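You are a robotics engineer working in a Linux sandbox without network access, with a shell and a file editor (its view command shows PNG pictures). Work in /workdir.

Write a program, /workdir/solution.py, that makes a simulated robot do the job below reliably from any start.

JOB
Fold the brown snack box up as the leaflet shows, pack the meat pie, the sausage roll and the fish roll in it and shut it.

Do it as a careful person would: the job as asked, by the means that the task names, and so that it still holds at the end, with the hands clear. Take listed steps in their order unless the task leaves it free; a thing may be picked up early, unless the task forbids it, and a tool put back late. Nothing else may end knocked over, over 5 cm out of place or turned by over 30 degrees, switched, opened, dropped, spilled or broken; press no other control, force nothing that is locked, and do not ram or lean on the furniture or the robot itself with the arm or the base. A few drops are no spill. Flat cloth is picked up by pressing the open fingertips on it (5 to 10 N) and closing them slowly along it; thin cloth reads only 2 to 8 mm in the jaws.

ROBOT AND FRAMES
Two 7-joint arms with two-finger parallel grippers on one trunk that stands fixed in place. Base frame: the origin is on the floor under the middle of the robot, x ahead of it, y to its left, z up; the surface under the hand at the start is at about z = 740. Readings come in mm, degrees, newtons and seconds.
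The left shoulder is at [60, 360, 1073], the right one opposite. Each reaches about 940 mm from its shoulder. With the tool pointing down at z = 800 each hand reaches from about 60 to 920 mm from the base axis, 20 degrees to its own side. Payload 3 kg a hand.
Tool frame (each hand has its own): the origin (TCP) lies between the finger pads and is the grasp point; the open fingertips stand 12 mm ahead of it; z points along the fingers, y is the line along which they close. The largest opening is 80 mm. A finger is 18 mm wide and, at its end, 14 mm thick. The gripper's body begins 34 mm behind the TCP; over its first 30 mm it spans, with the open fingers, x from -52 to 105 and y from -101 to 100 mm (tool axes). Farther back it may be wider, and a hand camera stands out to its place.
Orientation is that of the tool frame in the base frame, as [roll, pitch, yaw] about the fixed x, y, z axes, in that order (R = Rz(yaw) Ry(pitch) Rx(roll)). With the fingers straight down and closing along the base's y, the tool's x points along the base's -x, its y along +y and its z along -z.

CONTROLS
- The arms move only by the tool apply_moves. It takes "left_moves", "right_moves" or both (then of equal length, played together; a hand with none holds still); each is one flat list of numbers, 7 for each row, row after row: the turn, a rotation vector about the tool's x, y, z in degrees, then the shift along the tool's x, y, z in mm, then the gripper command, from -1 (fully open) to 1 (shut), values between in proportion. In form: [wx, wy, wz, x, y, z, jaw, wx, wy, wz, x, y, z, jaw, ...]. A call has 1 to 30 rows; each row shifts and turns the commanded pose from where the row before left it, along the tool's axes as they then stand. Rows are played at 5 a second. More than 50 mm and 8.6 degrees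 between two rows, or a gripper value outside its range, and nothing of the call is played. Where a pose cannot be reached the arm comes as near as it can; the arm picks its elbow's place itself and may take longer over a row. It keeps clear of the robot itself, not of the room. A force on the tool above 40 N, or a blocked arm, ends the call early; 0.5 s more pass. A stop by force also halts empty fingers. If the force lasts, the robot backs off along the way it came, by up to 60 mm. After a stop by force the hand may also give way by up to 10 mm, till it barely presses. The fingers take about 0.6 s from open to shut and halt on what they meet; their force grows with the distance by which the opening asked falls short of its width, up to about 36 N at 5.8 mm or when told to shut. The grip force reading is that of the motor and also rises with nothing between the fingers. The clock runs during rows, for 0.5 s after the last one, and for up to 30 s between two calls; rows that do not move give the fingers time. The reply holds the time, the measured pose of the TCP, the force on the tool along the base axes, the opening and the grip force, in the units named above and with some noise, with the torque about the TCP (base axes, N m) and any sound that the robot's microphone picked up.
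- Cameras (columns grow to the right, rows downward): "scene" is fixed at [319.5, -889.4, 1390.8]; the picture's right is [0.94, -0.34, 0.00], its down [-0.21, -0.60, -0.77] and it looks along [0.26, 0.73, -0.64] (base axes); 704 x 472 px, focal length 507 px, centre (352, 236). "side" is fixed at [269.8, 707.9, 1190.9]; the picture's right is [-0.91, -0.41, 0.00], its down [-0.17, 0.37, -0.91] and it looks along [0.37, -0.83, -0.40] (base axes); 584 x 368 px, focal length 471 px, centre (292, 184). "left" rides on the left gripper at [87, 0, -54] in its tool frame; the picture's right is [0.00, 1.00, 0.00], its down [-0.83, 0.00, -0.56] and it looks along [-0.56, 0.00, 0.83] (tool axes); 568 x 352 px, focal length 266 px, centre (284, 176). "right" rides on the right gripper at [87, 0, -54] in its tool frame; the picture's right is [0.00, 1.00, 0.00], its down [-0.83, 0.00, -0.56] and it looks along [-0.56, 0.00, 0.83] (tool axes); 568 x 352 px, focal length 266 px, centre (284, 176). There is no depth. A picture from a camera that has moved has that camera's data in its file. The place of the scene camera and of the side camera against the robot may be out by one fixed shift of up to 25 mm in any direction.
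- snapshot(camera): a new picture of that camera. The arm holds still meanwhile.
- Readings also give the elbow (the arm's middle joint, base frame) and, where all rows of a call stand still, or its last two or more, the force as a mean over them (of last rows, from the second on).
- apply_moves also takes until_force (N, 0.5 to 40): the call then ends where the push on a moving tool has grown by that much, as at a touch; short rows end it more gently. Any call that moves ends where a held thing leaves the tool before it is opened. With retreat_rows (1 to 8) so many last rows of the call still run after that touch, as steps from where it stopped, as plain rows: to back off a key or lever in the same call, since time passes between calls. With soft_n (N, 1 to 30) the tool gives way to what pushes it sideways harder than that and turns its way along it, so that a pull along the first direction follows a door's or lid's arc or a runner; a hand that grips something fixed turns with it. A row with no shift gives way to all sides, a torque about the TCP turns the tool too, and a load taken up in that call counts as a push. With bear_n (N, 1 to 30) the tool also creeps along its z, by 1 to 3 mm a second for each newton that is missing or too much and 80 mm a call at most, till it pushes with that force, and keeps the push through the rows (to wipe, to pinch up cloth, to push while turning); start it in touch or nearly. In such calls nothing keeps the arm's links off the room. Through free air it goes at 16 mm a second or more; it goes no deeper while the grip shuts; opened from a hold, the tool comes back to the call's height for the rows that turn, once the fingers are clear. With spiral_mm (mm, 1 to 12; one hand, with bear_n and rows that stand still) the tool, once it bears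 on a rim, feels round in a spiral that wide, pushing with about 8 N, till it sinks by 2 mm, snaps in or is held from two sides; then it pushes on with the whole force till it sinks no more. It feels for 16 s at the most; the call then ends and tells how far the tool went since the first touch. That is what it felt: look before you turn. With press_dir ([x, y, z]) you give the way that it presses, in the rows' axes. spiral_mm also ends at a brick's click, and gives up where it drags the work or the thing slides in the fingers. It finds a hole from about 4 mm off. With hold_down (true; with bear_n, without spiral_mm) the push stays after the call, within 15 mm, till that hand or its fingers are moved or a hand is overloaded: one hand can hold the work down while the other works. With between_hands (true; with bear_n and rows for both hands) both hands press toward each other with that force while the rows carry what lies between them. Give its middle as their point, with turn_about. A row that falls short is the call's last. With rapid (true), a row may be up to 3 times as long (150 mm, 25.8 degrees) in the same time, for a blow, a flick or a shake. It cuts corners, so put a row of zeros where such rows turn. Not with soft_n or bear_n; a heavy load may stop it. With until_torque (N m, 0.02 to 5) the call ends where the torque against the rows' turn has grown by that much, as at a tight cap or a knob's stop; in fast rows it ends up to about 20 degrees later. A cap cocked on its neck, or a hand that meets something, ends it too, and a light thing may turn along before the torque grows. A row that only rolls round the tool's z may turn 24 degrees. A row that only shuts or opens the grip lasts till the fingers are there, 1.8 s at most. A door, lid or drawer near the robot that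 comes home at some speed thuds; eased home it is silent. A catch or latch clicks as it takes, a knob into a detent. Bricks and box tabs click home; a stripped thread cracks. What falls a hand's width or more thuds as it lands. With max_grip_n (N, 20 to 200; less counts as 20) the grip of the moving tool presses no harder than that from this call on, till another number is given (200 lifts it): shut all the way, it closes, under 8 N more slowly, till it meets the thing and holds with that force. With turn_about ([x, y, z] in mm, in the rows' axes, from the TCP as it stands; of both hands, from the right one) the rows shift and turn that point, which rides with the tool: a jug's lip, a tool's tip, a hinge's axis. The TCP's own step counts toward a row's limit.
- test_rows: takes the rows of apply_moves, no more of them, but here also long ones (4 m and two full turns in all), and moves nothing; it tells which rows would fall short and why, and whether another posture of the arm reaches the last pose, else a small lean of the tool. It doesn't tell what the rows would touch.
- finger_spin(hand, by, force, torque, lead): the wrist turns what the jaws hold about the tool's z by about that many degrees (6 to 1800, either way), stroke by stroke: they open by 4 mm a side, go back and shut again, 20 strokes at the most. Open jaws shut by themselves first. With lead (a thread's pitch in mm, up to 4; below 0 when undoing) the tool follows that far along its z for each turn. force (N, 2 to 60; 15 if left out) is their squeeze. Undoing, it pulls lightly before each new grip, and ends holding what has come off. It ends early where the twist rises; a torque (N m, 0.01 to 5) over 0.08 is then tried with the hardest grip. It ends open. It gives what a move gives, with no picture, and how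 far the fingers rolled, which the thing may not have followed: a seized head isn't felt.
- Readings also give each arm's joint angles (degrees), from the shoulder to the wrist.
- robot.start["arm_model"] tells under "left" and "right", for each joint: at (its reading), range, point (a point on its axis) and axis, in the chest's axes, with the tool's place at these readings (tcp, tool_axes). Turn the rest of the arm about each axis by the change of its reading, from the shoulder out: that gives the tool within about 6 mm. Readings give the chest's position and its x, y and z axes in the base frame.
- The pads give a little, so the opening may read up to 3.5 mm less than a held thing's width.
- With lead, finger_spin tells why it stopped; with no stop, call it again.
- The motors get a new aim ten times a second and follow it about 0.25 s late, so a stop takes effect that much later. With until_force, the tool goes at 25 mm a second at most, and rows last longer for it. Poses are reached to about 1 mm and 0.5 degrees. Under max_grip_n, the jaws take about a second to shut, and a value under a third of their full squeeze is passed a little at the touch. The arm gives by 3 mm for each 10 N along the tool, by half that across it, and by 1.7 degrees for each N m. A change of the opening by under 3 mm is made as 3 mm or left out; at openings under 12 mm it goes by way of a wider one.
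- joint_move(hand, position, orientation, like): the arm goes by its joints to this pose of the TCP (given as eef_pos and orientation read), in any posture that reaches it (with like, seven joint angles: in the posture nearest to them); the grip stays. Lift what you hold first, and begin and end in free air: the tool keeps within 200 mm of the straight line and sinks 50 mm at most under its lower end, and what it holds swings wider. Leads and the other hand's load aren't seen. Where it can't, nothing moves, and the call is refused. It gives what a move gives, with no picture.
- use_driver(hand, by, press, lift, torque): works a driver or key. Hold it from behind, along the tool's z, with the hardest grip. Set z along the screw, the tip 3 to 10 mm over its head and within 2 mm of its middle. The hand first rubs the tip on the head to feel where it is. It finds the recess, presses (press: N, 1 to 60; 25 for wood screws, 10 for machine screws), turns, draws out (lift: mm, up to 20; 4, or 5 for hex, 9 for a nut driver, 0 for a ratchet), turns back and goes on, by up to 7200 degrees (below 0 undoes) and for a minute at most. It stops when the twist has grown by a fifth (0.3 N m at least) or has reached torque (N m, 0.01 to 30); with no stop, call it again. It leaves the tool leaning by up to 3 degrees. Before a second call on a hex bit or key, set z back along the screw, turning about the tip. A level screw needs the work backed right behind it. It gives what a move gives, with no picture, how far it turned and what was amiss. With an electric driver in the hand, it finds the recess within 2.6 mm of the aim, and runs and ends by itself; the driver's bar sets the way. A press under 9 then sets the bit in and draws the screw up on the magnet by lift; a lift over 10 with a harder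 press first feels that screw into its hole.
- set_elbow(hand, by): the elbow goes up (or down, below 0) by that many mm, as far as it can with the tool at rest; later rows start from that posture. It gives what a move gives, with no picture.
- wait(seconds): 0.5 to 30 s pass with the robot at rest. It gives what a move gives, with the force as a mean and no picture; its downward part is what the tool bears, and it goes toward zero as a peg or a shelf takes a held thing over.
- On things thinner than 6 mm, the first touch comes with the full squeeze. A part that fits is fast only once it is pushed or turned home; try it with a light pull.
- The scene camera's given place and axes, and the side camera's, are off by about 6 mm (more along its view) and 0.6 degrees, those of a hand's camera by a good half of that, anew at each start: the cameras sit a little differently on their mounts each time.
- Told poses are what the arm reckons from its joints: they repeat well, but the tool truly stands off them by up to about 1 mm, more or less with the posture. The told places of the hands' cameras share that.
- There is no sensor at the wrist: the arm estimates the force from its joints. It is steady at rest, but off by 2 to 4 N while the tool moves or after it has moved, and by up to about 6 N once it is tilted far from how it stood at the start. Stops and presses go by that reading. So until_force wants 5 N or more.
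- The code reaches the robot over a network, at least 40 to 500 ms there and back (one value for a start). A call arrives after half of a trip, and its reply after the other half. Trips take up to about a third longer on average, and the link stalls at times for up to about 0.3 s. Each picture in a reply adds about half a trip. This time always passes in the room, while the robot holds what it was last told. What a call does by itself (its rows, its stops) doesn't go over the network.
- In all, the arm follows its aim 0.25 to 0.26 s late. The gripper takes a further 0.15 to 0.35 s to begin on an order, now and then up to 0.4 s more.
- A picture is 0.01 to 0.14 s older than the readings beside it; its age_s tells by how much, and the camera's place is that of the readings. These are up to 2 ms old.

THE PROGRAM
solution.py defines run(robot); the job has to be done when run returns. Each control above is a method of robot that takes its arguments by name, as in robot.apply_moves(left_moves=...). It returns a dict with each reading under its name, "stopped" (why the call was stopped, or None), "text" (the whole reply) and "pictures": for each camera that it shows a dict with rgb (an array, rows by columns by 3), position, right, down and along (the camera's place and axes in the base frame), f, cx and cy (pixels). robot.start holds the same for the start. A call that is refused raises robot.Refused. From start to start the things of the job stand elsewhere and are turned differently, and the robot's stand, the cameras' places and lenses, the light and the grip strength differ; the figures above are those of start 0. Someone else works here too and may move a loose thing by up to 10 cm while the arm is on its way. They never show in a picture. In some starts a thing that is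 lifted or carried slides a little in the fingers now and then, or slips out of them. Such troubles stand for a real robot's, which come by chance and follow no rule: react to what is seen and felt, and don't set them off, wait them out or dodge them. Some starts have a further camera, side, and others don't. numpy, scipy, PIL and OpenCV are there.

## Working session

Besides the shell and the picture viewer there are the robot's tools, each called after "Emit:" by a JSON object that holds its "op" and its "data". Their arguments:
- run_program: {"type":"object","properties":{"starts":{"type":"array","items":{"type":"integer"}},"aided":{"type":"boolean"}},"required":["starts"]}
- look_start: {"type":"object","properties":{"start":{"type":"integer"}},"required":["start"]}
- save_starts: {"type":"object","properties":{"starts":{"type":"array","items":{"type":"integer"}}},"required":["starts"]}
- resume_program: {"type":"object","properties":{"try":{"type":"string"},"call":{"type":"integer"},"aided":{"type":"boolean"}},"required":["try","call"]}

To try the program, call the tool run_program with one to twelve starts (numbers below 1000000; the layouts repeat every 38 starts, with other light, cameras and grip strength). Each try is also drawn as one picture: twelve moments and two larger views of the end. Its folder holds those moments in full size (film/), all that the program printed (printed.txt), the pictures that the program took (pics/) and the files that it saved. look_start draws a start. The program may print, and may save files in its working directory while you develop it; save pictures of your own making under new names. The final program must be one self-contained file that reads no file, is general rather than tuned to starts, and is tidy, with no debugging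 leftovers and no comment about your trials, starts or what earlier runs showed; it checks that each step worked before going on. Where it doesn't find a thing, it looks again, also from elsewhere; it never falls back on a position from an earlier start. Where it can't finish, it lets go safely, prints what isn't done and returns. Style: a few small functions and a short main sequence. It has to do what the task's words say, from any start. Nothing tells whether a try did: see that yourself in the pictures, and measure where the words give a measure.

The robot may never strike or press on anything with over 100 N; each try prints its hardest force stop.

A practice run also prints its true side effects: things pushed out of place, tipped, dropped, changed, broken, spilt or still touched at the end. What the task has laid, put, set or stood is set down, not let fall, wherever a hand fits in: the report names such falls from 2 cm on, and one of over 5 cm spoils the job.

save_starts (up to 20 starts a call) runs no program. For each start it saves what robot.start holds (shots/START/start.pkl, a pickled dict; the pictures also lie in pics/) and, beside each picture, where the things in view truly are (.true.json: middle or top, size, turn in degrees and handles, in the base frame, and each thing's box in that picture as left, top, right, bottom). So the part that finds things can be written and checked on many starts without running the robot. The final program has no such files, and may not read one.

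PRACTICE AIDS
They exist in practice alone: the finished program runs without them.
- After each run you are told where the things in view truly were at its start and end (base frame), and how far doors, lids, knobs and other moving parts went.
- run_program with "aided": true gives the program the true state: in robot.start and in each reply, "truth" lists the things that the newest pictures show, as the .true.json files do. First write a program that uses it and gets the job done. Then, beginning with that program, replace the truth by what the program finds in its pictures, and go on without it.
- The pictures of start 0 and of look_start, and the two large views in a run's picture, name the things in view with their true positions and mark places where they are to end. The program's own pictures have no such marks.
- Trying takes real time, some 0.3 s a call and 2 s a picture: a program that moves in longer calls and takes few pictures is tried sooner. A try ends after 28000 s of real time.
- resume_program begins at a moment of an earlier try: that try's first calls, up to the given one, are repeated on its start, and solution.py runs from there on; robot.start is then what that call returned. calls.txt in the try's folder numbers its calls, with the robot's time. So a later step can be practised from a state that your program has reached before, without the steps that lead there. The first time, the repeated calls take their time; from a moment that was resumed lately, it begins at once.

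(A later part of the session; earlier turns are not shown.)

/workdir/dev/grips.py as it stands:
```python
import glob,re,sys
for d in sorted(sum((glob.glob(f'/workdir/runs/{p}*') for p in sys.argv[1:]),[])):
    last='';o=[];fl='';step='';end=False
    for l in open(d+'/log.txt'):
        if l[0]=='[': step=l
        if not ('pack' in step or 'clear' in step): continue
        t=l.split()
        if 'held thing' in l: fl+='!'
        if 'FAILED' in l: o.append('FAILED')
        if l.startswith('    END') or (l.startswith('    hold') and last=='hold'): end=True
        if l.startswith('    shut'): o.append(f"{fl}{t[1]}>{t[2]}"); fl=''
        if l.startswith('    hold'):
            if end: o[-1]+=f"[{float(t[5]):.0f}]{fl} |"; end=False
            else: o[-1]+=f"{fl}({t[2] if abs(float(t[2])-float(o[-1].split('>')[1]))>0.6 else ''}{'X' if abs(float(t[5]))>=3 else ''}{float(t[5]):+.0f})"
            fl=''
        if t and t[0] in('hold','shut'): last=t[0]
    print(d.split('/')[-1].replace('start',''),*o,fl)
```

```bash
cd /workdir; python dev/grips.py 124_ | cut -c1-250; for s in 60 65 38; do echo == $s; grep -B2 -A1 -E "limit at|FAILED" runs/124_start$s/log.txt | cut -c1-330; done; ls start0 start0/pics pics | head -40
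```

```text
124_38 !52.6>51.9(+0) 37.6>36.3(+2) 52.6>52.9(+1)[-1] | 37.9>36.3(+3)[6] | 29.9>28.3(+0)[1] | 
124_60 29.6>28.5(+1) !52.6>51.9(+1) 37.4>36.3(X+4) !52.6>51.9(+1)[-0] | 37.8>37.8(X+29) 37.4>36.3(X+5)[5] | 29.6>29.2(X+24) 29.1>27.7(+0) 
124_61 37.9>36.1(X+4) !52.6>50.8(+1) !52.6>51.3(+1)[0] | 37.9>36.3(X+4)[7] | 29.4>27.8(-0)[2] | 
124_65 !52.6>52.4(+2)[-1] | 37.5>36.1(+3)[4] | 29.9>28.5(+1)[2] | 
124_66 !52.6>53.0(X+25) !52.2>51.9(X+17) 51.9>52.3!(X+29) !51.5>51.9(X+24) !51.1>51.1(X+15) 50.7>49.5(-0) !37.8>37.4(X+25) 37.4>35.9(X+4) 50.7>49.5(+1)[-0] | 37.4>35.9(X+5)[6] | 29.6>28.5(+2)[4] | 
124_69 37.8>36.3(X+4) 29.6>29.9(X+27) 29.6>27.9(X+29) 28.9>27.6(30.2X+28) 28.9>27.3(X+7) 29.4>27.7(X+27) 28.6>27.0(+1) !52.6>52.6(+1)[-0] | 37.5>36.1(+3)[5] | 28.8>27.4(X+4)[4] | 
124_70 37.8>36.2(X+4) !52.6>52.5(+0)[-0] | 37.2>37.5(X+10) 37.5>37.5(X+12) 36.8>36.5(37.5X+12) 37.0>37.2(30.0X+29) 36.2>36.5(X+4)[1] | 29.6>29.5(X+28) 29.2>27.5(+1)[5] | 
124_71 !52.6>51.9(+0) 29.6>28.1(-0) !52.6>52.3(+1)[-0] | 37.9>36.3(+3)[8] | 29.9>28.3(+1)[2] | 
124_72 29.8>28.3(+0) !52.6>52.4(+1)[-0] | 37.8>36.4(+3)[5] | 29.8>28.5(+1)[2] | 
124_73 !52.6>51.7(+1) 37.4>36.1(+2) 29.9>28.3(+0) !52.6>51.7(+1)[-0] | 37.1>37.2(X+13) 37.0>37.4(X+23) 36.5>36.8(X+12) 36.8>35.5(+3)[4] | 29.6>28.1(+0)[4] | 
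124_74 37.6>37.9(X+28) 37.6>36.2(X+6) !52.6>51.8(+1) !52.6>52.1(+1)[0] | 37.6>36.5(X+9) 37.4>36.0(+2)[4] | 29.8>28.3(+0)[3] | 
124_75 !52.6>51.5(+1) 29.2>28.0(+1) 37.6>36.1(X+4) !52.6>52.1(+1)[-0] | 37.6>36.4(X+3)[8] | 29.6>28.3(+0)[1] | 
== 60
  [451] look [ 488.7 -132.6    1.4] err [-1.1 -1.8  0.2] n=281 fwl=47/49 iw=82/80 ns=87/86 nfe=80/84 nbe=80/? fs=85/? ffe=79/83 fbe=80/81 q3 22 25
[451] roll the inner wall over
    [464.7] L 0,78,38,0,-6,0,36 e 1,-9,30 F 0,0,0 68.6/0 q -14,56,30,-6 | R 0,-135,2,90,20,0,0 e 3,-1,4 F -1,1,1 9.8/0 q -20,28,36,-122 | stopped in row 20 (right hand): the force on the tool passed its limit at 40 N (the readings are from after the stop); the commanded pose is now the measured one
    [468.5] L 0,84,13,0,0,0,26 e 1,-5,17 F 2,1,0 40.2/12 q 50,-5,6,41 | R 0,-135,2,90,20,0,0 e 1,-1,4 F -2,-1,1 0.0/0 q -20,29,37,-122 | stopped in row 14 (left hand): the held thing left the tool; the commanded pose is now the measured one
  FAILED the tabs do not click in
    [560.0] L 0,92,54,0,0,0,26 e 0,0,0 F 2,-1,-1 27.7/0 q 53,-9,10,38 | R 0,-149,40,90,20,0,24 e 0,0,-1 F 0,1,-1 24.2/0 q -23,29,36,-121 | stopped in row 3 (left hand): the held thing left the tool; the commanded pose is now the measured one
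== 65
  [429] look [ 495.9 -112.2    2. ] err [ 0.7 -1.4  0. ] n=279 fwl=44/48 iw=84/81 ns=86/86 nfe=80/84 nbe=80/? fs=86/? ffe=80/83 fbe=80/82 q3 25 23
[429] roll the inner wall over
    [448.1] L 0,84,13,0,0,0,26 e -3,-1,-2 F 0,2,0 27.4/6 q 46,-3,5,40 | R 0,-135,2,90,20,0,0 e 2,-2,4 F 0,0,0 0.0/0 q -19,29,31,-116 | stopped in row 9 (right hand): the force on the tool passed its limit at 40 N (the readings are from after the stop); the commanded pose is now the measured one
    [470.2] L 0,92,15,0,-7,0,0 e 0,1,0 F -1,3,2 10.6/21 q 39,2,11,32 | R 0,-135,2,90,20,0,0 e 1,0,4 F 0,0,12 0.0/0 q -19,30,31,-116 | heard: click, click
== 38
  [257] look [ 486.7 -115.    -0.5] err [-1.5 -3.3 -0.1] n=258 iw=16/16 ns=86/86 nfe=-34/-36 nbe=-37/? fs=88/? ffe=-31/-30 fbe=-29/-27 q3 36 21
[257] turn in the front ears
    [271.3] L 65,57,25,54,0,0,0 e -14,15,0 F 1,0,-1 2.7/30 q 40,0,0,69 | R 0,-180,0,90,0,0,0 e 0,-4,3 F 1,0,-1 0.0/0 q -11,13,-31,-59 | stopped in row 18 (right hand): the force on the tool passed its limit at 40 N (the readings are from after the stop); the commanded pose is now the measured one
  [305] look [ 485.1 -116.5    0.8] err [-2.1 -2.4  0.2] n=285 iw=18/16 ns=89/90 nfe=80/82 nbe=-37/? fs=88/? ffe=79/79 fbe=-29/-27 q3 26 23
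pics:

start0:
pics

start0/pics:
000_left.json
000_left.png
000_right.json
000_right.png
000_scene.json
000_scene.png
000_side.json
000_side.png
```

```bash
cd /workdir; awk '/roll the inner wall/{p=1} /tuck in the back/{p=0} p' runs/124_start60/log.txt | cut -c1-260 | head -50; for d in runs/124_*; do echo $d $(awk '/^\[.*roll the inner/{a=substr($1,2)+0} /^\[.*tuck in/{print substr($1,2)-a}' $d/log.txt); done
```

```text
[451] roll the inner wall over
    [464.7] L 0,78,38,0,-6,0,36 e 1,-9,30 F 0,0,0 68.6/0 q -14,56,30,-6 | R 0,-135,2,90,20,0,0 e 3,-1,4 F -1,1,1 9.8/0 q -20,28,36,-122 | stopped in row 20 (right hand): the force on the tool passed its limit at 40 N (the readings are from after the stop); the
    [468.5] L 0,84,13,0,0,0,26 e 1,-5,17 F 2,1,0 40.2/12 q 50,-5,6,41 | R 0,-135,2,90,20,0,0 e 1,-1,4 F -2,-1,1 0.0/0 q -20,29,37,-122 | stopped in row 14 (left hand): the held thing left the tool; the commanded pose is now the measured one
  FAILED the tabs do not click in
    [560.0] L 0,92,54,0,0,0,26 e 0,0,0 F 2,-1,-1 27.7/0 q 53,-9,10,38 | R 0,-149,40,90,20,0,24 e 0,0,-1 F 0,1,-1 24.2/0 q -23,29,36,-121 | stopped in row 3 (left hand): the held thing left the tool; the commanded pose is now the measured one
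  [568] look [ 486.1 -162.1    1.1] err [-0.7 -1.3 -0.1] n=241 fwl=40/42 iw=77/75 ns=85/84 nfe=80/82 nbe=80/79 fs=83/? ffe=79/82 fbe=80/77 q3 21 24
    [586.8] L 0,84,13,0,0,0,26 e 0,0,1 F 2,-1,0 25.7/6 q 50,-4,6,43 | R 0,-135,2,90,20,0,0 e 1,-2,4 F 0,0,0 0.0/21 q -23,28,36,-125 | stopped in row 9 (left hand): the held thing left the tool; the commanded pose is now the measured one
    [622.6] L 0,92,14,0,0,0,14 e 0,0,0 F 2,0,1 13.7/0 q 50,-5,6,42 | R 0,-135,2,90,20,0,0 e 1,-1,4 F -1,-1,10 0.0/21 q -24,28,36,-124 | heard: click, click
  [631] look [ 486.2 -162.5    1.1] err [-1.6 -0.6 -0.1] n=353 fwl=88/90 iw=177/179 ns=88/90 nfe=83/90 nbe=80/? fs=89/? ffe=84/90 fbe=80/77 q3 5 22
runs/124_start38 47
runs/124_start60 180
runs/124_start61 33
runs/124_start65 54
runs/124_start66 42
runs/124_start69 38
runs/124_start70 53
runs/124_start71 46
runs/124_start72 56
runs/124_start73 48
runs/124_start74 54
runs/124_start75 38
```

```bash
cd /workdir; ls dev | head -80; find . -iname "*leaf*" | head
```

```text
e1.py
e10.py
e11.py
e12.py
e13.py
e14.py
e15.py
e16.py
e17.py
e18.py
e19.py
e2.py
e20.py
e21.py
e22.py
e23.py
e24.py
e25.py
e26.py
e27.py
e28.py
e29.py
e3.py
e30.py
e31.py
e32.py
e4.py
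e5.py
e6.py
e7.py
e8.py
e9.py
ed.py
edge.py
edge2.py
edges.txt
grips.py
handprof.py
kin.py
l002.png
l004.png
l007.png
l009.png
l011.png
l014.png
l016.png
l018.png
l021.png
lay.py
lg.py
lg.sh
lib0.py
lib1.py
lib2.py
m_a.png
m_b.png
m_c.png
mock.py
mont.py
o014.png
o016.png
o018.png
o021.png
off.py
ortho.py
src_bak_102
src_bak_110
src_bak_115
src_bak_121
summ.py
t.png
t1.py
t2.png
t9.sh
tip.py
tr.py
tr2.py
tv1.py
tv2.py
wid.py
```

View /workdir/runs/124_start60/film.png

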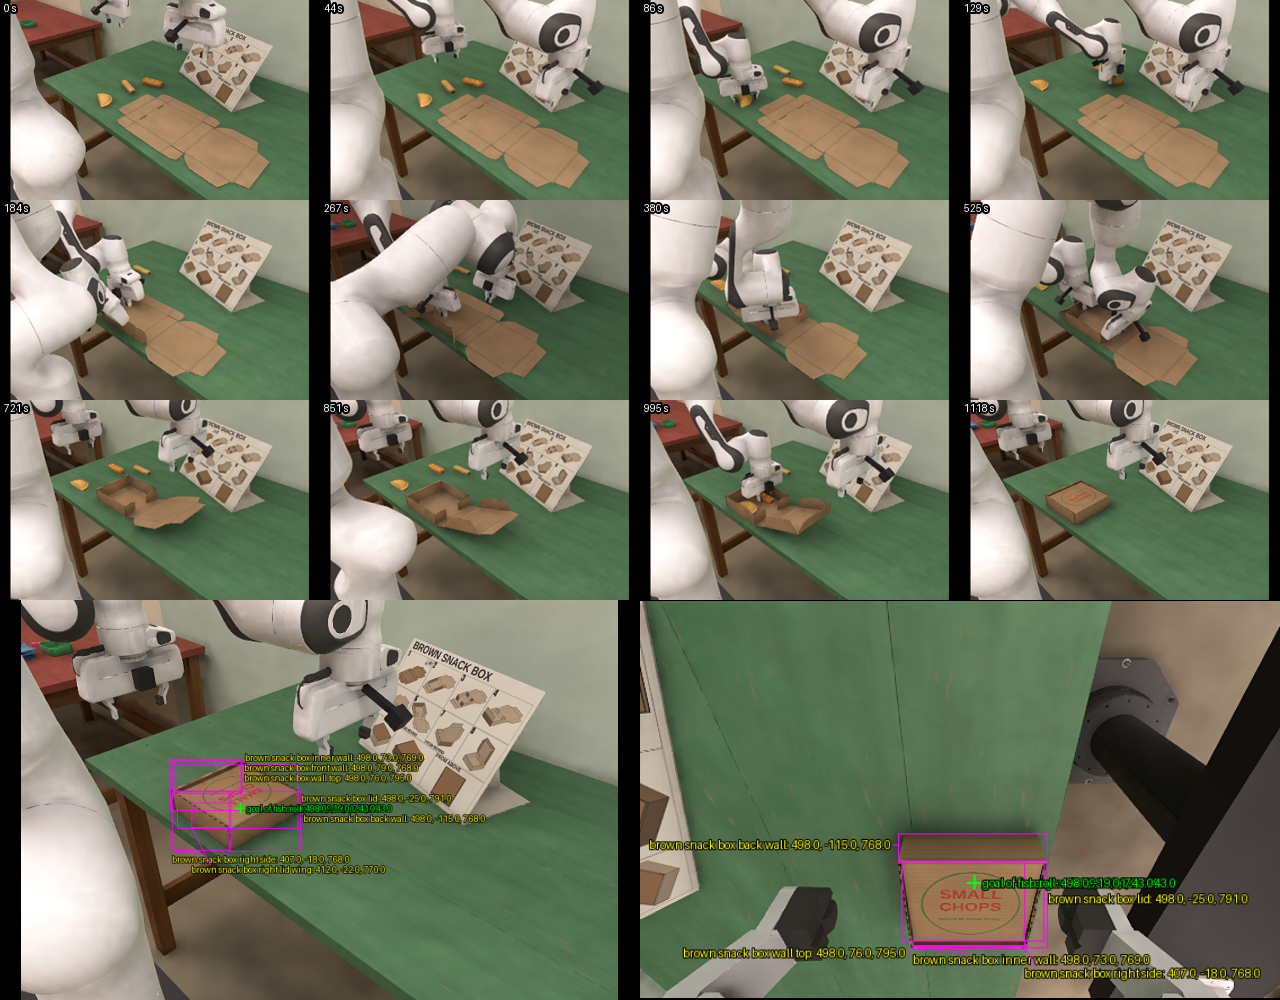

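```bash
cd /workdir; python -c "
from PIL import Image;import glob
for f in sorted(glob.glob('dev/*.png')): print(f, Image.open(f).size)"
```

```text
dev/l002.png (1704, 1056)
dev/l004.png (1704, 1056)
dev/l007.png (1704, 1056)
dev/l009.png (1704, 1056)
dev/l011.png (1704, 1056)
dev/l014.png (1704, 1056)
dev/l016.png (1704, 1056)
dev/l018.png (1704, 1056)
dev/l021.png (1704, 1056)
dev/m_a.png (2112, 1062)
dev/m_b.png (2112, 1062)
dev/m_c.png (2112, 1416)
dev/o014.png (1600, 800)
dev/o016.png (1040, 1280)
dev/o018.png (1280, 1280)
dev/o021.png (1200, 1280)
dev/t.png (990, 1440)
dev/t2.png (1550, 860)
```

View /workdir/dev/l004.png

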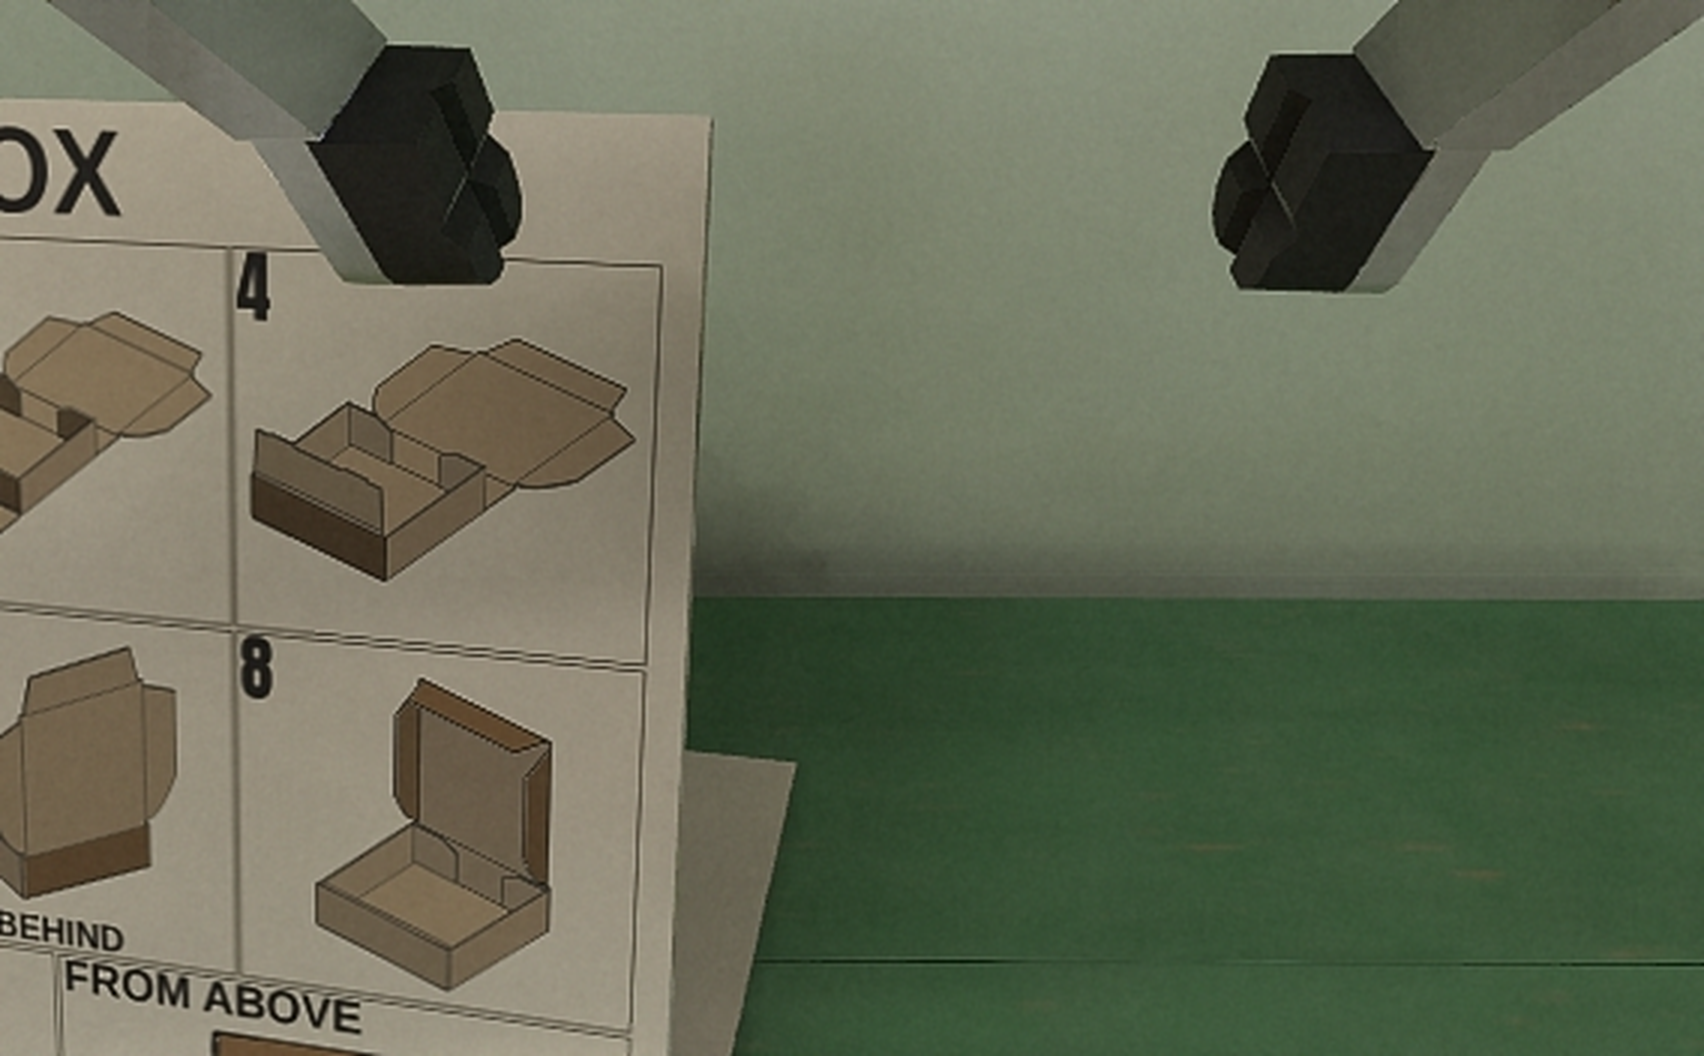

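```bash
cd /workdir; python -c "
from PIL import Image
ims=[Image.open(f'dev/{n}.png').resize((852,528)) for n in ('l002','l007','l009','l011')]
m=Image.new('RGB',(1704,1056))
for k,i in enumerate(ims): m.paste(i,(852*(k%2),528*(k//2)))
m.save('dev/leaf4.png')"
```

```text
(no output)
```

View /workdir/dev/leaf4.png

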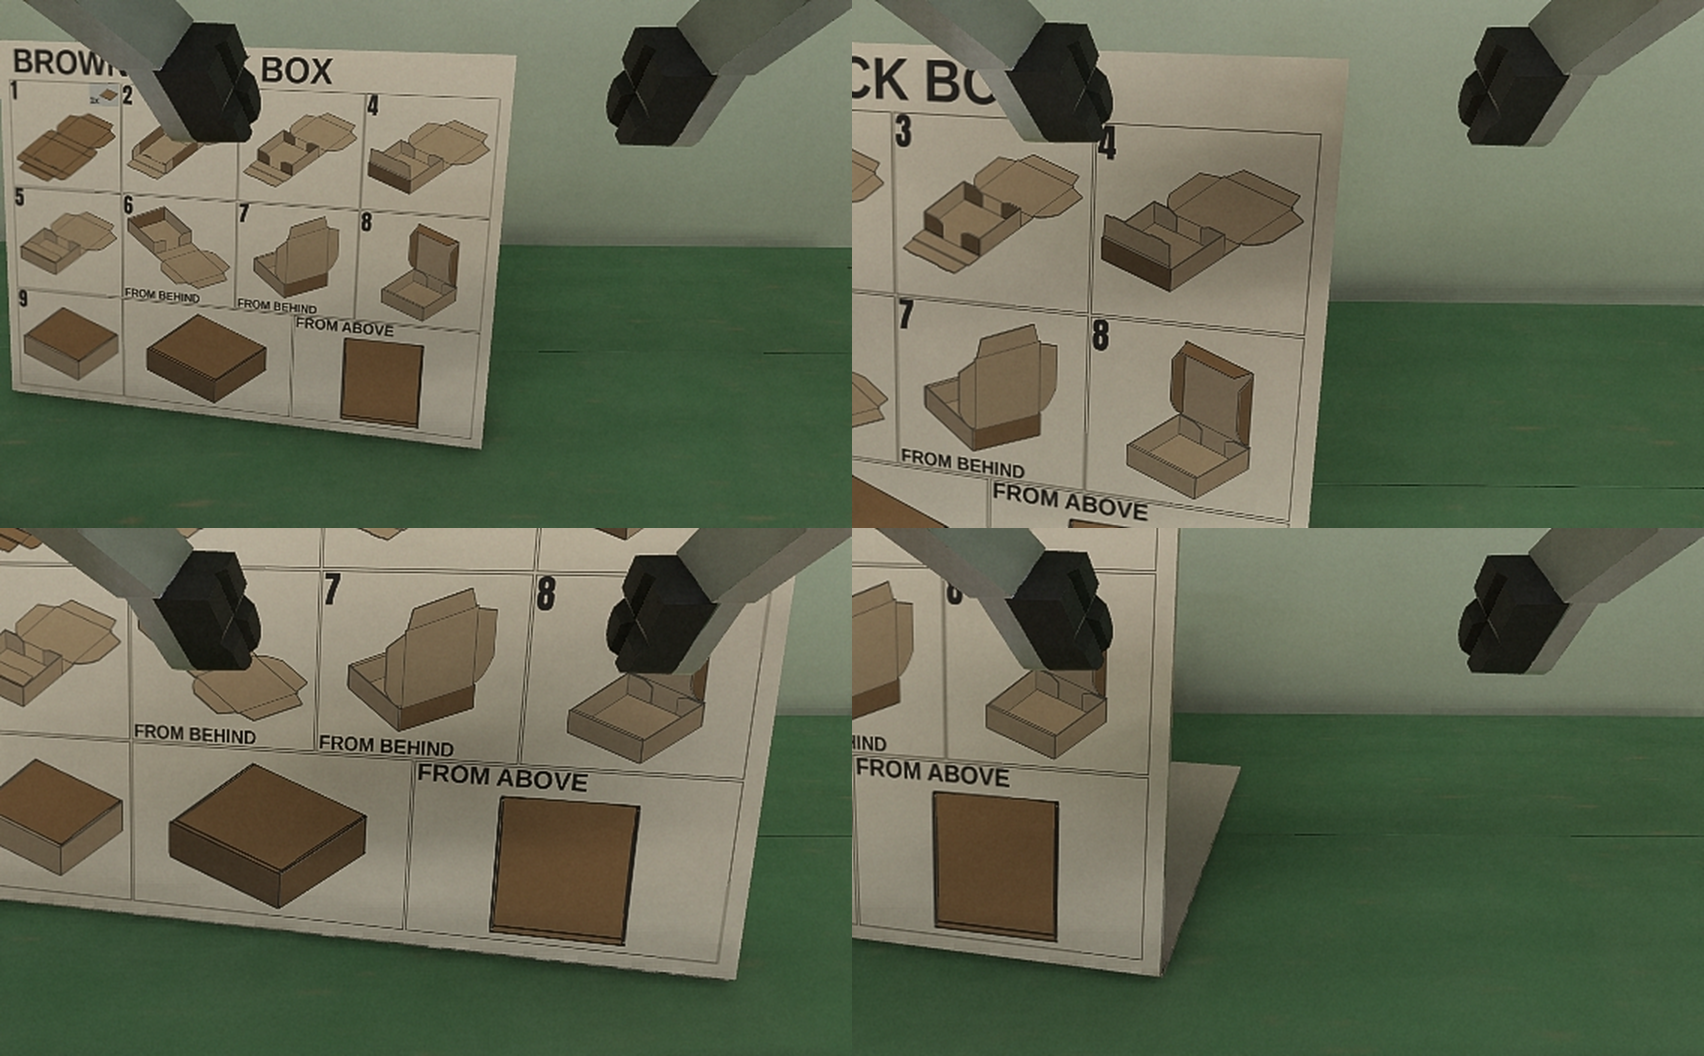

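```bash
cd /workdir; cp -r src dev/src_bak_124; python mk.py final; python -m pyflakes solution.py 2>&1 | head; awk 'length>120' solution.py | head; grep -n -i -E "truth|debug|open\(|pickle|start [0-9]" solution.py | head
```

```text
1203 lines
python3.13: No module named pyflakes
```

Emit:
{"op": "run_program", "data": {"starts": [77,78,79,80,81,82,83,84,85,86,87,88]}}

```text
start 77: the program ran to its end; ended at 283 s after 184 calls; force stops 0; side effects: none; picture: runs/125_start77/film.png
truly, at the start (base frame, mm): brown snack box middle [582.0, -242.0, 741.0], turned 162.0 degrees; meat pie middle [474.0, 43.0, 753.0], turned 145.0 degrees; brown snack box inside top [582.0, -243.0, 743.0], turned 162.0 degrees; sausage roll middle [513.0, 184.0, 753.0], turned 91.0 degrees; fish roll middle [736.0, 163.0, 752.0], turned 23.0 degrees; brown snack box back wall middle [544.0, -359.0, 741.0], turned to -0.0 degrees (shut 90.0, open 0.0); brown snack box left back ear middle [656.0, -395.0, 741.0], turned to 0.0 degrees (shut 90.0, open 0.0); brown snack box left side middle [695.0, -279.0, 741.0], turned to 0.0 degrees (shut 90.0, open 0.0); brown snack box right back ear middle [432.0, -321.0, 741.0], turned to 0.0 degrees (shut 90.0, open 0.0); brown snack box right side middle [470.0, -205.0, 741.0], turned to 0.0 degrees (shut 90.0, open 0.0); brown snack box lid middle [507.0, -471.0, 741.0], turned to 0.0 degrees (shut 90.0, open 0.0); brown snack box inner wall middle [640.0, -68.0, 741.0], turned to -0.0 degrees (shut 90.0, open 0.0); brown snack box right front ear middle [509.0, -88.0, 741.0], turned to -0.0 degrees (shut 90.0, open 0.0); brown snack box left lid wing middle [608.0, -508.0, 741.0], turned to 0.0 degrees (shut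 90.0, open 0.0); brown snack box front wall middle [621.0, -124.0, 741.0], turned to -0.0 degrees (shut 90.0, open 0.0); brown snack box wall top middle [630.0, -96.0, 741.0], turned to -0.0 degrees (shut 90.0, open 0.0)
truly, at the end (base frame, mm): brown snack box middle [582.0, -242.0, 741.0], turned 162.0 degrees; meat pie middle [474.0, 43.0, 753.0], turned 145.0 degrees; brown snack box inside top [582.0, -243.0, 743.0], turned 162.0 degrees; sausage roll middle [513.0, 184.0, 753.0], turned 91.0 degrees; fish roll middle [736.0, 163.0, 752.0], turned 23.0 degrees; brown snack box right front ear middle [509.0, -88.0, 741.0], turned to -0.0 degrees (shut 90.0, open 0.0); brown snack box wall top middle [630.0, -96.0, 741.0], turned to -0.0 degrees (shut 90.0, open 0.0); brown snack box front wall middle [621.0, -124.0, 741.0], turned to -0.0 degrees (shut 90.0, open 0.0); brown snack box inner wall middle [640.0, -68.0, 741.0], turned to -0.0 degrees (shut 90.0, open 0.0); brown snack box lid middle [507.0, -471.0, 741.0], turned to 0.0 degrees (shut 90.0, open 0.0); brown snack box lid flap middle [471.0, -578.0, 741.0], turned to 0.0 degrees (shut 90.0, open 0.0); brown snack box right side middle [470.0, -205.0, 741.0], turned to 0.0 degrees (shut 90.0, open 0.0); brown snack box left lid wing middle [608.0, -508.0, 741.0], turned to 0.0 degrees (shut 90.0, open 0.0); brown snack box right lid wing middle [403.0, -440.0, 741.0], turned to 0.0 degrees (shut 90.0, open 0.0); brown snack box back wall middle [544.0, -359.0, 741.0], turned to -0.0 degrees (shut 90.0, open 0.0); brown snack box left front ear middle [733.0, -162.0, 741.0], turned to -0.0 degrees (shut 90.0, open 0.0)
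truly, parts that move: brown snack box back wall turns from 90 (shut) to 0 (open) degrees: -0 at the start, -0 to -0 on the way, -0 at the end; brown snack box left back ear turns from 90 (shut) to 0 (open) degrees: 0 at the start, 0 to 0 on the way, 0 at the end; brown snack box left side turns from 90 (shut) to 0 (open) degrees: 0 at the start, 0 to 0 on the way, 0 at the end; brown snack box right back ear turns from 90 (shut) to 0 (open) degrees: 0 at the start, 0 to 0 on the way, 0 at the end; brown snack box right side turns from 90 (shut) to 0 (open) degrees: 0 at the start, 0 to 0 on the way, 0 at the end; brown snack box lid turns from 90 (shut) to 0 (open) degrees: 0 at the start, 0 to 0 on the way, 0 at the end; brown snack box inner wall turns from 90 (shut) to 0 (open) degrees: -0 at the start, -0 to -0 on the way, -0 at the end; brown snack box right front ear turns from 90 (shut) to 0 (open) degrees: -0 at the start, -0 to -0 on the way, -0 at the end
Could not clear the table: a pastry is still in the way.
Could not clear the table: a pastry is still in the way.
Could not clear the table: a pastry is still in the way.
Could not clear the table: a pastry is still in the way.
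Not done: clear the table, lay the card along the edge, fold up the near side, loosen the crease of the inner wall, fold up the far side, turn in the front ears, turn in the back ears, fold the inner wall, raise the front wall, roll the inner wall over, tuck in the back ears, raise the back wall, fold the near wing, fold the far wing, fold the flap, pack the meat pie, pack the sausage roll, pack the fish roll, shut the lid.

start 78: the program ran to its end; ended at 966 s after 430 calls; force stops 0; side effects: none; picture: runs/125_start78/film.png
truly, at the start (base frame, mm): brown snack box middle [560.0, -159.0, 741.0], turned 174.0 degrees; meat pie middle [473.0, 98.0, 753.0], turned 4.0 degrees; brown snack box inside top [560.0, -161.0, 743.0], turned 174.0 degrees; sausage roll middle [793.0, 120.0, 753.0], turned 26.0 degrees; fish roll middle [678.0, 133.0, 752.0], turned -89.0 degrees; brown snack box back wall middle [548.0, -282.0, 741.0], turned to -0.0 degrees (shut 90.0, open 0.0); brown snack box left side middle [677.0, -171.0, 741.0], turned to 0.0 degrees (shut 90.0, open 0.0); brown snack box left back ear middle [665.0, -293.0, 741.0], turned to 0.0 degrees (shut 90.0, open 0.0); brown snack box right side middle [442.0, -147.0, 741.0], turned to 0.0 degrees (shut 90.0, open 0.0); brown snack box right back ear middle [430.0, -269.0, 741.0], turned to 0.0 degrees (shut 90.0, open 0.0); brown snack box lid middle [536.0, -399.0, 741.0], turned to 0.0 degrees (shut 90.0, open 0.0); brown snack box front wall middle [572.0, -36.0, 741.0], turned to -0.0 degrees (shut 90.0, open 0.0); brown snack box left lid wing middle [643.0, -413.0, 741.0], turned to 0.0 degrees (shut 90.0, open 0.0); brown snack box left front ear middle [689.0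, -49.0, 741.0], turned to -0.0 degrees (shut 90.0, open 0.0); brown snack box wall top middle [575.0, -7.0, 741.0], turned to -0.0 degrees (shut 90.0, open 0.0); brown snack box right lid wing middle [428.0, -392.0, 741.0], turned to 0.0 degrees (shut 90.0, open 0.0)
truly, at the end (base frame, mm): brown snack box middle [501.0, -23.0, 741.0], turned 179.0 degrees; meat pie middle [463.0, -4.0, 756.0], turned -91.0 degrees; brown snack box inside top [501.0, -25.0, 743.0], turned 179.0 degrees; sausage roll middle [569.0, 10.0, 756.0], turned 87.0 degrees; fish roll middle [586.0, 338.0, 752.0], turned -75.0 degrees; brown snack box lid flap middle [496.0, -345.0, 847.0], turned to 58.6 degrees (shut 90.0, open 0.0); brown snack box left lid wing middle [584.0, -252.0, 814.0], turned to 92.7 degrees (shut 90.0, open 0.0); brown snack box wall top middle [503.0, 70.0, 795.0], turned to 86.8 degrees (shut 90.0, open 0.0); brown snack box right front ear middle [440.0, 71.0, 768.0], turned to 89.6 degrees (shut 90.0, open 0.0); brown snack box lid middle [498.0, -255.0, 793.0], turned to -2.1 degrees (shut 90.0, open 0.0); brown snack box right lid wing middle [412.0, -249.0, 814.0], turned to 92.3 degrees (shut 90.0, open 0.0); brown snack box front wall middle [503.0, 74.0, 768.0], turned to 89.5 degrees (shut 90.0, open 0.0); brown snack box inner wall middle [503.0, 67.0, 769.0], turned to 92.5 degrees (shut 90.0, open 0.0); brown snack box right side middle [410.0, -22.0, 768.0], turned to 89.7 degrees (shut 90.0, open 0.0); brown snack box left front ear middle [565.0, 69.0, 769.0], turned to 89.6 degrees (shut 90.0, open 0.0); brown snack box back wall middle [499.0, -144.0, 752.0], turned to 22.4 degrees (shut 90.0, open 0.0)
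truly, parts that move: brown snack box back wall turns from 90 (shut) to 0 (open) degrees: -0 at the start, -7.3 to 23.2 on the way, 22.4 at the end; brown snack box left side turns from 90 (shut) to 0 (open) degrees: 0 at the start, 0 to 154.9 on the way, 89 at the end; brown snack box left back ear turns from 90 (shut) to 0 (open) degrees: 0 at the start, -53.1 to 168.3 on the way, 96 at the end; brown snack box right side turns from 90 (shut) to 0 (open) degrees: 0 at the start, 0 to 159.1 on the way, 89.7 at the end; brown snack box right back ear turns from 90 (shut) to 0 (open) degrees: 0 at the start, -72.3 to 166.8 on the way, 95.5 at the end; brown snack box lid turns from 90 (shut) to 0 (open) degrees: 0 at the start, -2.1 to 12.6 on the way, -2.1 at the end; brown snack box front wall turns from 90 (shut) to 0 (open) degrees: -0 at the start, -3.1 to 90.7 on the way, 89.5 at the end; brown snack box left lid wing turns from 90 (shut) to 0 (open) degrees: 0 at the start, 0 to 161.8 on the way, 92.7 at the end
Could not pack the sausage roll: something lies where the sausage roll has to go.
Could not pack the sausage roll: something is in the way beside the sausage roll.
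Could not pack the sausage roll: something is in the way beside the sausage roll.
Could not pack the sausage roll: something is in the way beside the sausage roll.
Not done: pack the sausage roll, pack the fish roll, shut the lid.

start 79: the program ran to its end; ended at 958 s after 387 calls; force stops 0; side effects: none; picture: runs/125_start79/film.png
truly, at the start (base frame, mm): brown snack box middle [597.0, -207.0, 741.0], turned 172.0 degrees; meat pie middle [464.0, 80.0, 753.0], turned 116.0 degrees; brown snack box inside top [597.0, -209.0, 743.0], turned 172.0 degrees; sausage roll middle [567.0, 80.0, 753.0], turned 98.0 degrees; fish roll middle [693.0, 68.0, 752.0], turned -8.0 degrees; brown snack box back wall middle [580.0, -329.0, 741.0], turned to -0.0 degrees (shut 90.0, open 0.0); brown snack box right back ear middle [464.0, -312.0, 741.0], turned to 0.0 degrees (shut 90.0, open 0.0); brown snack box right side middle [480.0, -191.0, 741.0], turned to 0.0 degrees (shut 90.0, open 0.0); brown snack box lid middle [564.0, -446.0, 741.0], turned to 0.0 degrees (shut 90.0, open 0.0); brown snack box left back ear middle [697.0, -344.0, 741.0], turned to 0.0 degrees (shut 90.0, open 0.0); brown snack box right lid wing middle [457.0, -435.0, 741.0], turned to 0.0 degrees (shut 90.0, open 0.0); brown snack box left side middle [714.0, -223.0, 741.0], turned to 0.0 degrees (shut 90.0, open 0.0); brown snack box left lid wing middle [671.0, -464.0, 741.0], turned to 0.0 degrees (shut 90.0, open 0.0); brown snack box front wall middle [614.0, -85.0, 741.0], turned to -0.0 degrees (shut 90.0, open 0.0); brown snack box right front ear middle [497.0, -70.0, 741.0], turned to -0.0 degrees (shut 90.0, open 0.0); brown snack box inner wall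 middle [622.0, -26.0, 741.0], turned to -0.0 degrees (shut 90.0, open 0.0)
truly, at the end (base frame, mm): brown snack box middle [498.0, -17.0, 741.0], turned 180.0 degrees; meat pie middle [461.0, 1.0, 756.0], turned 89.0 degrees; brown snack box inside top [498.0, -19.0, 743.0], turned 180.0 degrees; sausage roll middle [543.0, -1.0, 756.0], turned 90.0 degrees; fish roll middle [506.0, -78.0, 755.0], turned 0.0 degrees; brown snack box wall top middle [498.0, 76.0, 795.0], turned to 87.9 degrees (shut 90.0, open 0.0); brown snack box right front ear middle [436.0, 77.0, 768.0], turned to 89.6 degrees (shut 90.0, open 0.0); brown snack box front wall middle [498.0, 79.0, 768.0], turned to 89.5 degrees (shut 90.0, open 0.0); brown snack box inner wall middle [498.0, 73.0, 769.0], turned to 92.0 degrees (shut 90.0, open 0.0); brown snack box lid flap middle [498.0, 68.0, 769.0], turned to 86.6 degrees (shut 90.0, open 0.0); brown snack box right lid wing middle [412.0, -20.0, 772.0], turned to 93.4 degrees (shut 90.0, open 0.0); brown snack box right side middle [406.0, -17.0, 768.0], turned to 90.2 degrees (shut 90.0, open 0.0); brown snack box lid middle [498.0, -24.0, 793.0], turned to 92.6 degrees (shut 90.0, open 0.0); brown snack box left front ear middle [561.0, 76.0, 768.0], turned to 89.6 degrees (shut 90.0, open 0.0); brown snack box back wall middle [497.0, -115.0, 768.0], turned to 88.3 degrees (shut 90.0, open 0.0); brown snack box left back ear middle [560.0, -109.0, 768.0], turned to 94.7 degrees (shut 90.0, open 0.0)
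truly, parts that move: brown snack box back wall turns from 90 (shut) to 0 (open) degrees: -0 at the start, -6.3 to 90.7 on the way, 88.3 at the end; brown snack box right back ear turns from 90 (shut) to 0 (open) degrees: 0 at the start, -72.4 to 170.1 on the way, 95.3 at the end; brown snack box right side turns from 90 (shut) to 0 (open) degrees: 0 at the start, 0 to 159.2 on the way, 90.2 at the end; brown snack box lid turns from 90 (shut) to 0 (open) degrees: 0 at the start, -2.2 to 92.6 on the way, 92.6 at the end; brown snack box left back ear turns from 90 (shut) to 0 (open) degrees: 0 at the start, -53.8 to 168.1 on the way, 94.7 at the end; brown snack box right lid wing turns from 90 (shut) to 0 (open) degrees: 0 at the start, 0 to 163 on the way, 93.4 at the end; brown snack box left side turns from 90 (shut) to 0 (open) degrees: 0 at the start, 0 to 155.1 on the way, 89.4 at the end; brown snack box left lid wing turns from 90 (shut) to 0 (open) degrees: 0 at the start, 0 to 164.1 on the way, 94.2 at the end
The box is folded, packed and shut.

start 80: the program ran to its end; ended at 784 s after 349 calls; force stops 0; side effects: none; picture: runs/125_start80/film.png
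truly, at the start (base frame, mm): brown snack box middle [623.0, -110.0, 741.0], turned 149.0 degrees; meat pie middle [535.0, 237.0, 753.0], turned -112.0 degrees; brown snack box inside top [622.0, -111.0, 743.0], turned 149.0 degrees; sausage roll middle [632.0, 383.0, 753.0], turned -113.0 degrees; fish roll middle [744.0, 303.0, 752.0], turned -128.0 degrees; brown snack box right back ear middle [459.0, -153.0, 741.0], turned to 0.0 degrees (shut 90.0, open 0.0); brown snack box back wall middle [559.0, -215.0, 741.0], turned to -0.0 degrees (shut 90.0, open 0.0); brown snack box right side middle [522.0, -48.0, 741.0], turned to 0.0 degrees (shut 90.0, open 0.0); brown snack box right lid wing middle [404.0, -263.0, 741.0], turned to 0.0 degrees (shut 90.0, open 0.0); brown snack box lid middle [497.0, -316.0, 741.0], turned to -0.0 degrees (shut 90.0, open 0.0); brown snack box right front ear middle [586.0, 56.0, 741.0], turned to -0.0 degrees (shut 90.0, open 0.0); brown snack box left back ear middle [660.0, -276.0, 741.0], turned to 0.0 degrees (shut 90.0, open 0.0); brown snack box left side middle [724.0, -172.0, 741.0], turned to -0.0 degrees (shut 90.0, open 0.0); brown snack box left lid wing middle [588.0, -375.0, 741.0], turned to 0.0 degrees (shut 90.0, open 0.0); brown snack box front wall middle [688.0, -5.0, 741.0], turned to -0.0 degrees (shut 90.0, open 0.0); brown snack box lid flap middle [438.0, -413.0, 741.0], turned to 0.0 degrees (shut 90.0, open 0.0)
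truly, at the end (base frame, mm): brown snack box middle [536.0, -20.0, 741.0], turned 180.0 degrees; meat pie middle [500.0, -1.0, 756.0], turned -91.0 degrees; brown snack box inside top [536.0, -22.0, 743.0], turned 180.0 degrees; sausage roll middle [581.0, -3.0, 756.0], turned -90.0 degrees; fish roll middle [541.0, -84.0, 755.0], turned 0.0 degrees; brown snack box wall top middle [536.0, 74.0, 795.0], turned to 87.2 degrees (shut 90.0, open 0.0); brown snack box right front ear middle [474.0, 74.0, 768.0], turned to 89.6 degrees (shut 90.0, open 0.0); brown snack box front wall middle [536.0, 77.0, 768.0], turned to 89.5 degrees (shut 90.0, open 0.0); brown snack box inner wall middle [536.0, 70.0, 769.0], turned to 93.3 degrees (shut 90.0, open 0.0); brown snack box lid flap middle [536.0, 66.0, 768.0], turned to 85.0 degrees (shut 90.0, open 0.0); brown snack box right lid wing middle [449.0, -23.0, 772.0], turned to 92.1 degrees (shut 90.0, open 0.0); brown snack box right side middle [444.0, -20.0, 768.0], turned to 90.5 degrees (shut 90.0, open 0.0); brown snack box lid middle [536.0, -27.0, 792.0], turned to 93.4 degrees (shut 90.0, open 0.0); brown snack box left front ear middle [598.0, 73.0, 768.0], turned to 89.6 degrees (shut 90.0, open 0.0); brown snack box back wall middle [535.0, -117.0, 768.0], turned to 87.8 degrees (shut 90.0, open 0.0); brown snack box left back ear middle [598.0, -113.0, 768.0], turned to 90.9 degrees (shut 90.0, open 0.0)
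truly, parts that move: brown snack box right back ear turns from 90 (shut) to 0 (open) degrees: 0 at the start, -74 to 165.3 on the way, 91.3 at the end; brown snack box back wall turns from 90 (shut) to 0 (open) degrees: -0 at the start, -4.7 to 90.6 on the way, 87.8 at the end; brown snack box right side turns from 90 (shut) to 0 (open) degrees: 0 at the start, 0 to 159.7 on the way, 90.5 at the end; brown snack box right lid wing turns from 90 (shut) to 0 (open) degrees: 0 at the start, 0 to 161.8 on the way, 92.1 at the end; brown snack box lid turns from 90 (shut) to 0 (open) degrees: -0 at the start, -2.2 to 93.4 on the way, 93.4 at the end; brown snack box right front ear turns from 90 (shut) to 0 (open) degrees: -0 at the start, -74.1 to 144.8 on the way, 89.6 at the end; brown snack box left back ear turns from 90 (shut) to 0 (open) degrees: 0 at the start, -53.6 to 170.7 on the way, 90.9 at the end; brown snack box left side turns from 90 (shut) to 0 (open) degrees: -0 at the start, -0 to 154.9 on the way, 89.5 at the end
The box is folded, packed and shut.

start 81: the program ran to its end; ended at 917 s after 431 calls; force stops 0; side effects: none; picture: runs/125_start81/film.png
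truly, at the start (base frame, mm): brown snack box middle [650.0, 4.0, 741.0], turned 149.0 degrees; meat pie middle [466.0, 334.0, 753.0], turned -9.0 degrees; brown snack box inside top [649.0, 3.0, 743.0], turned 149.0 degrees; sausage roll middle [494.0, 210.0, 753.0], turned -108.0 degrees; fish roll middle [610.0, 278.0, 752.0], turned -15.0 degrees; brown snack box back wall middle [587.0, -101.0, 741.0], turned to -0.0 degrees (shut 90.0, open 0.0); brown snack box left back ear middle [689.0, -161.0, 741.0], turned to 0.0 degrees (shut 90.0, open 0.0); brown snack box lid middle [527.0, -203.0, 741.0], turned to 0.0 degrees (shut 90.0, open 0.0); brown snack box left lid wing middle [617.0, -261.0, 741.0], turned to 0.0 degrees (shut 90.0, open 0.0); brown snack box left side middle [752.0, -56.0, 741.0], turned to 0.0 degrees (shut 90.0, open 0.0); brown snack box right back ear middle [486.0, -40.0, 741.0], turned to 0.0 degrees (shut 90.0, open 0.0); brown snack box right lid wing middle [432.0, -150.0, 741.0], turned to 0.0 degrees (shut 90.0, open 0.0); brown snack box right side middle [549.0, 65.0, 741.0], turned to 0.0 degrees (shut 90.0, open 0.0); brown snack box lid flap middle [468.0, -300.0, 741.0], turned to 0.0 degrees (shut 90.0, open 0.0); brown snack box right front ear middle [612.0, 170.0, 741.0], turned to -0.0 degrees (shut 90.0, open 0.0); brown snack box front wall middle [714.0, 110.0, 741.0], turned to -0.0 degrees (shut 90.0, open 0.0)
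truly, at the end (base frame, mm): brown snack box middle [497.0, -17.0, 741.0], turned 179.0 degrees; meat pie middle [461.0, 2.0, 756.0], turned -91.0 degrees; brown snack box inside top [497.0, -19.0, 743.0], turned 179.0 degrees; sausage roll middle [542.0, -2.0, 756.0], turned -91.0 degrees; fish roll middle [501.0, -79.0, 755.0], turned -1.0 degrees; brown snack box wall top middle [498.0, 76.0, 795.0], turned to 84.0 degrees (shut 90.0, open 0.0); brown snack box right front ear middle [436.0, 77.0, 768.0], turned to 89.6 degrees (shut 90.0, open 0.0); brown snack box lid flap middle [498.0, 69.0, 772.0], turned to 87.2 degrees (shut 90.0, open 0.0); brown snack box front wall middle [498.0, 80.0, 768.0], turned to 89.5 degrees (shut 90.0, open 0.0); brown snack box inner wall middle [498.0, 73.0, 769.0], turned to 95.9 degrees (shut 90.0, open 0.0); brown snack box right lid wing middle [410.0, -19.0, 773.0], turned to 91.0 degrees (shut 90.0, open 0.0); brown snack box right side middle [406.0, -16.0, 768.0], turned to 90.2 degrees (shut 90.0, open 0.0); brown snack box lid middle [497.0, -24.0, 794.0], turned to 91.9 degrees (shut 90.0, open 0.0); brown snack box left front ear middle [560.0, 76.0, 768.0], turned to 89.6 degrees (shut 90.0, open 0.0); brown snack box back wall middle [496.0, -114.0, 768.0], turned to 88.3 degrees (shut 90.0, open 0.0); brown snack box left back ear middle [559.0, -108.0, 768.0], turned to 94.8 degrees (shut 90.0, open 0.0)
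truly, parts that move: brown snack box back wall turns from 90 (shut) to 0 (open) degrees: -0 at the start, -4.2 to 90.7 on the way, 88.3 at the end; brown snack box left back ear turns from 90 (shut) to 0 (open) degrees: 0 at the start, -54.7 to 169 on the way, 94.8 at the end; brown snack box lid turns from 90 (shut) to 0 (open) degrees: 0 at the start, -2.1 to 91.9 on the way, 91.9 at the end; brown snack box left lid wing turns from 90 (shut) to 0 (open) degrees: 0 at the start, 0 to 161.3 on the way, 92.2 at the end; brown snack box left side turns from 90 (shut) to 0 (open) degrees: 0 at the start, 0 to 155.4 on the way, 89.2 at the end; brown snack box right back ear turns from 90 (shut) to 0 (open) degrees: 0 at the start, -72.2 to 169.1 on the way, 95.6 at the end; brown snack box right lid wing turns from 90 (shut) to 0 (open) degrees: 0 at the start, 0 to 159.7 on the way, 91 at the end; brown snack box right side turns from 90 (shut) to 0 (open) degrees: 0 at the start, 0 to 159.1 on the way, 90.2 at the end
The box is folded, packed and shut.

start 82: the program ran to its end; ended at 579 s after 321 calls; force stops 0; side effects: sn sausage broken; picture: runs/125_start82/film.png
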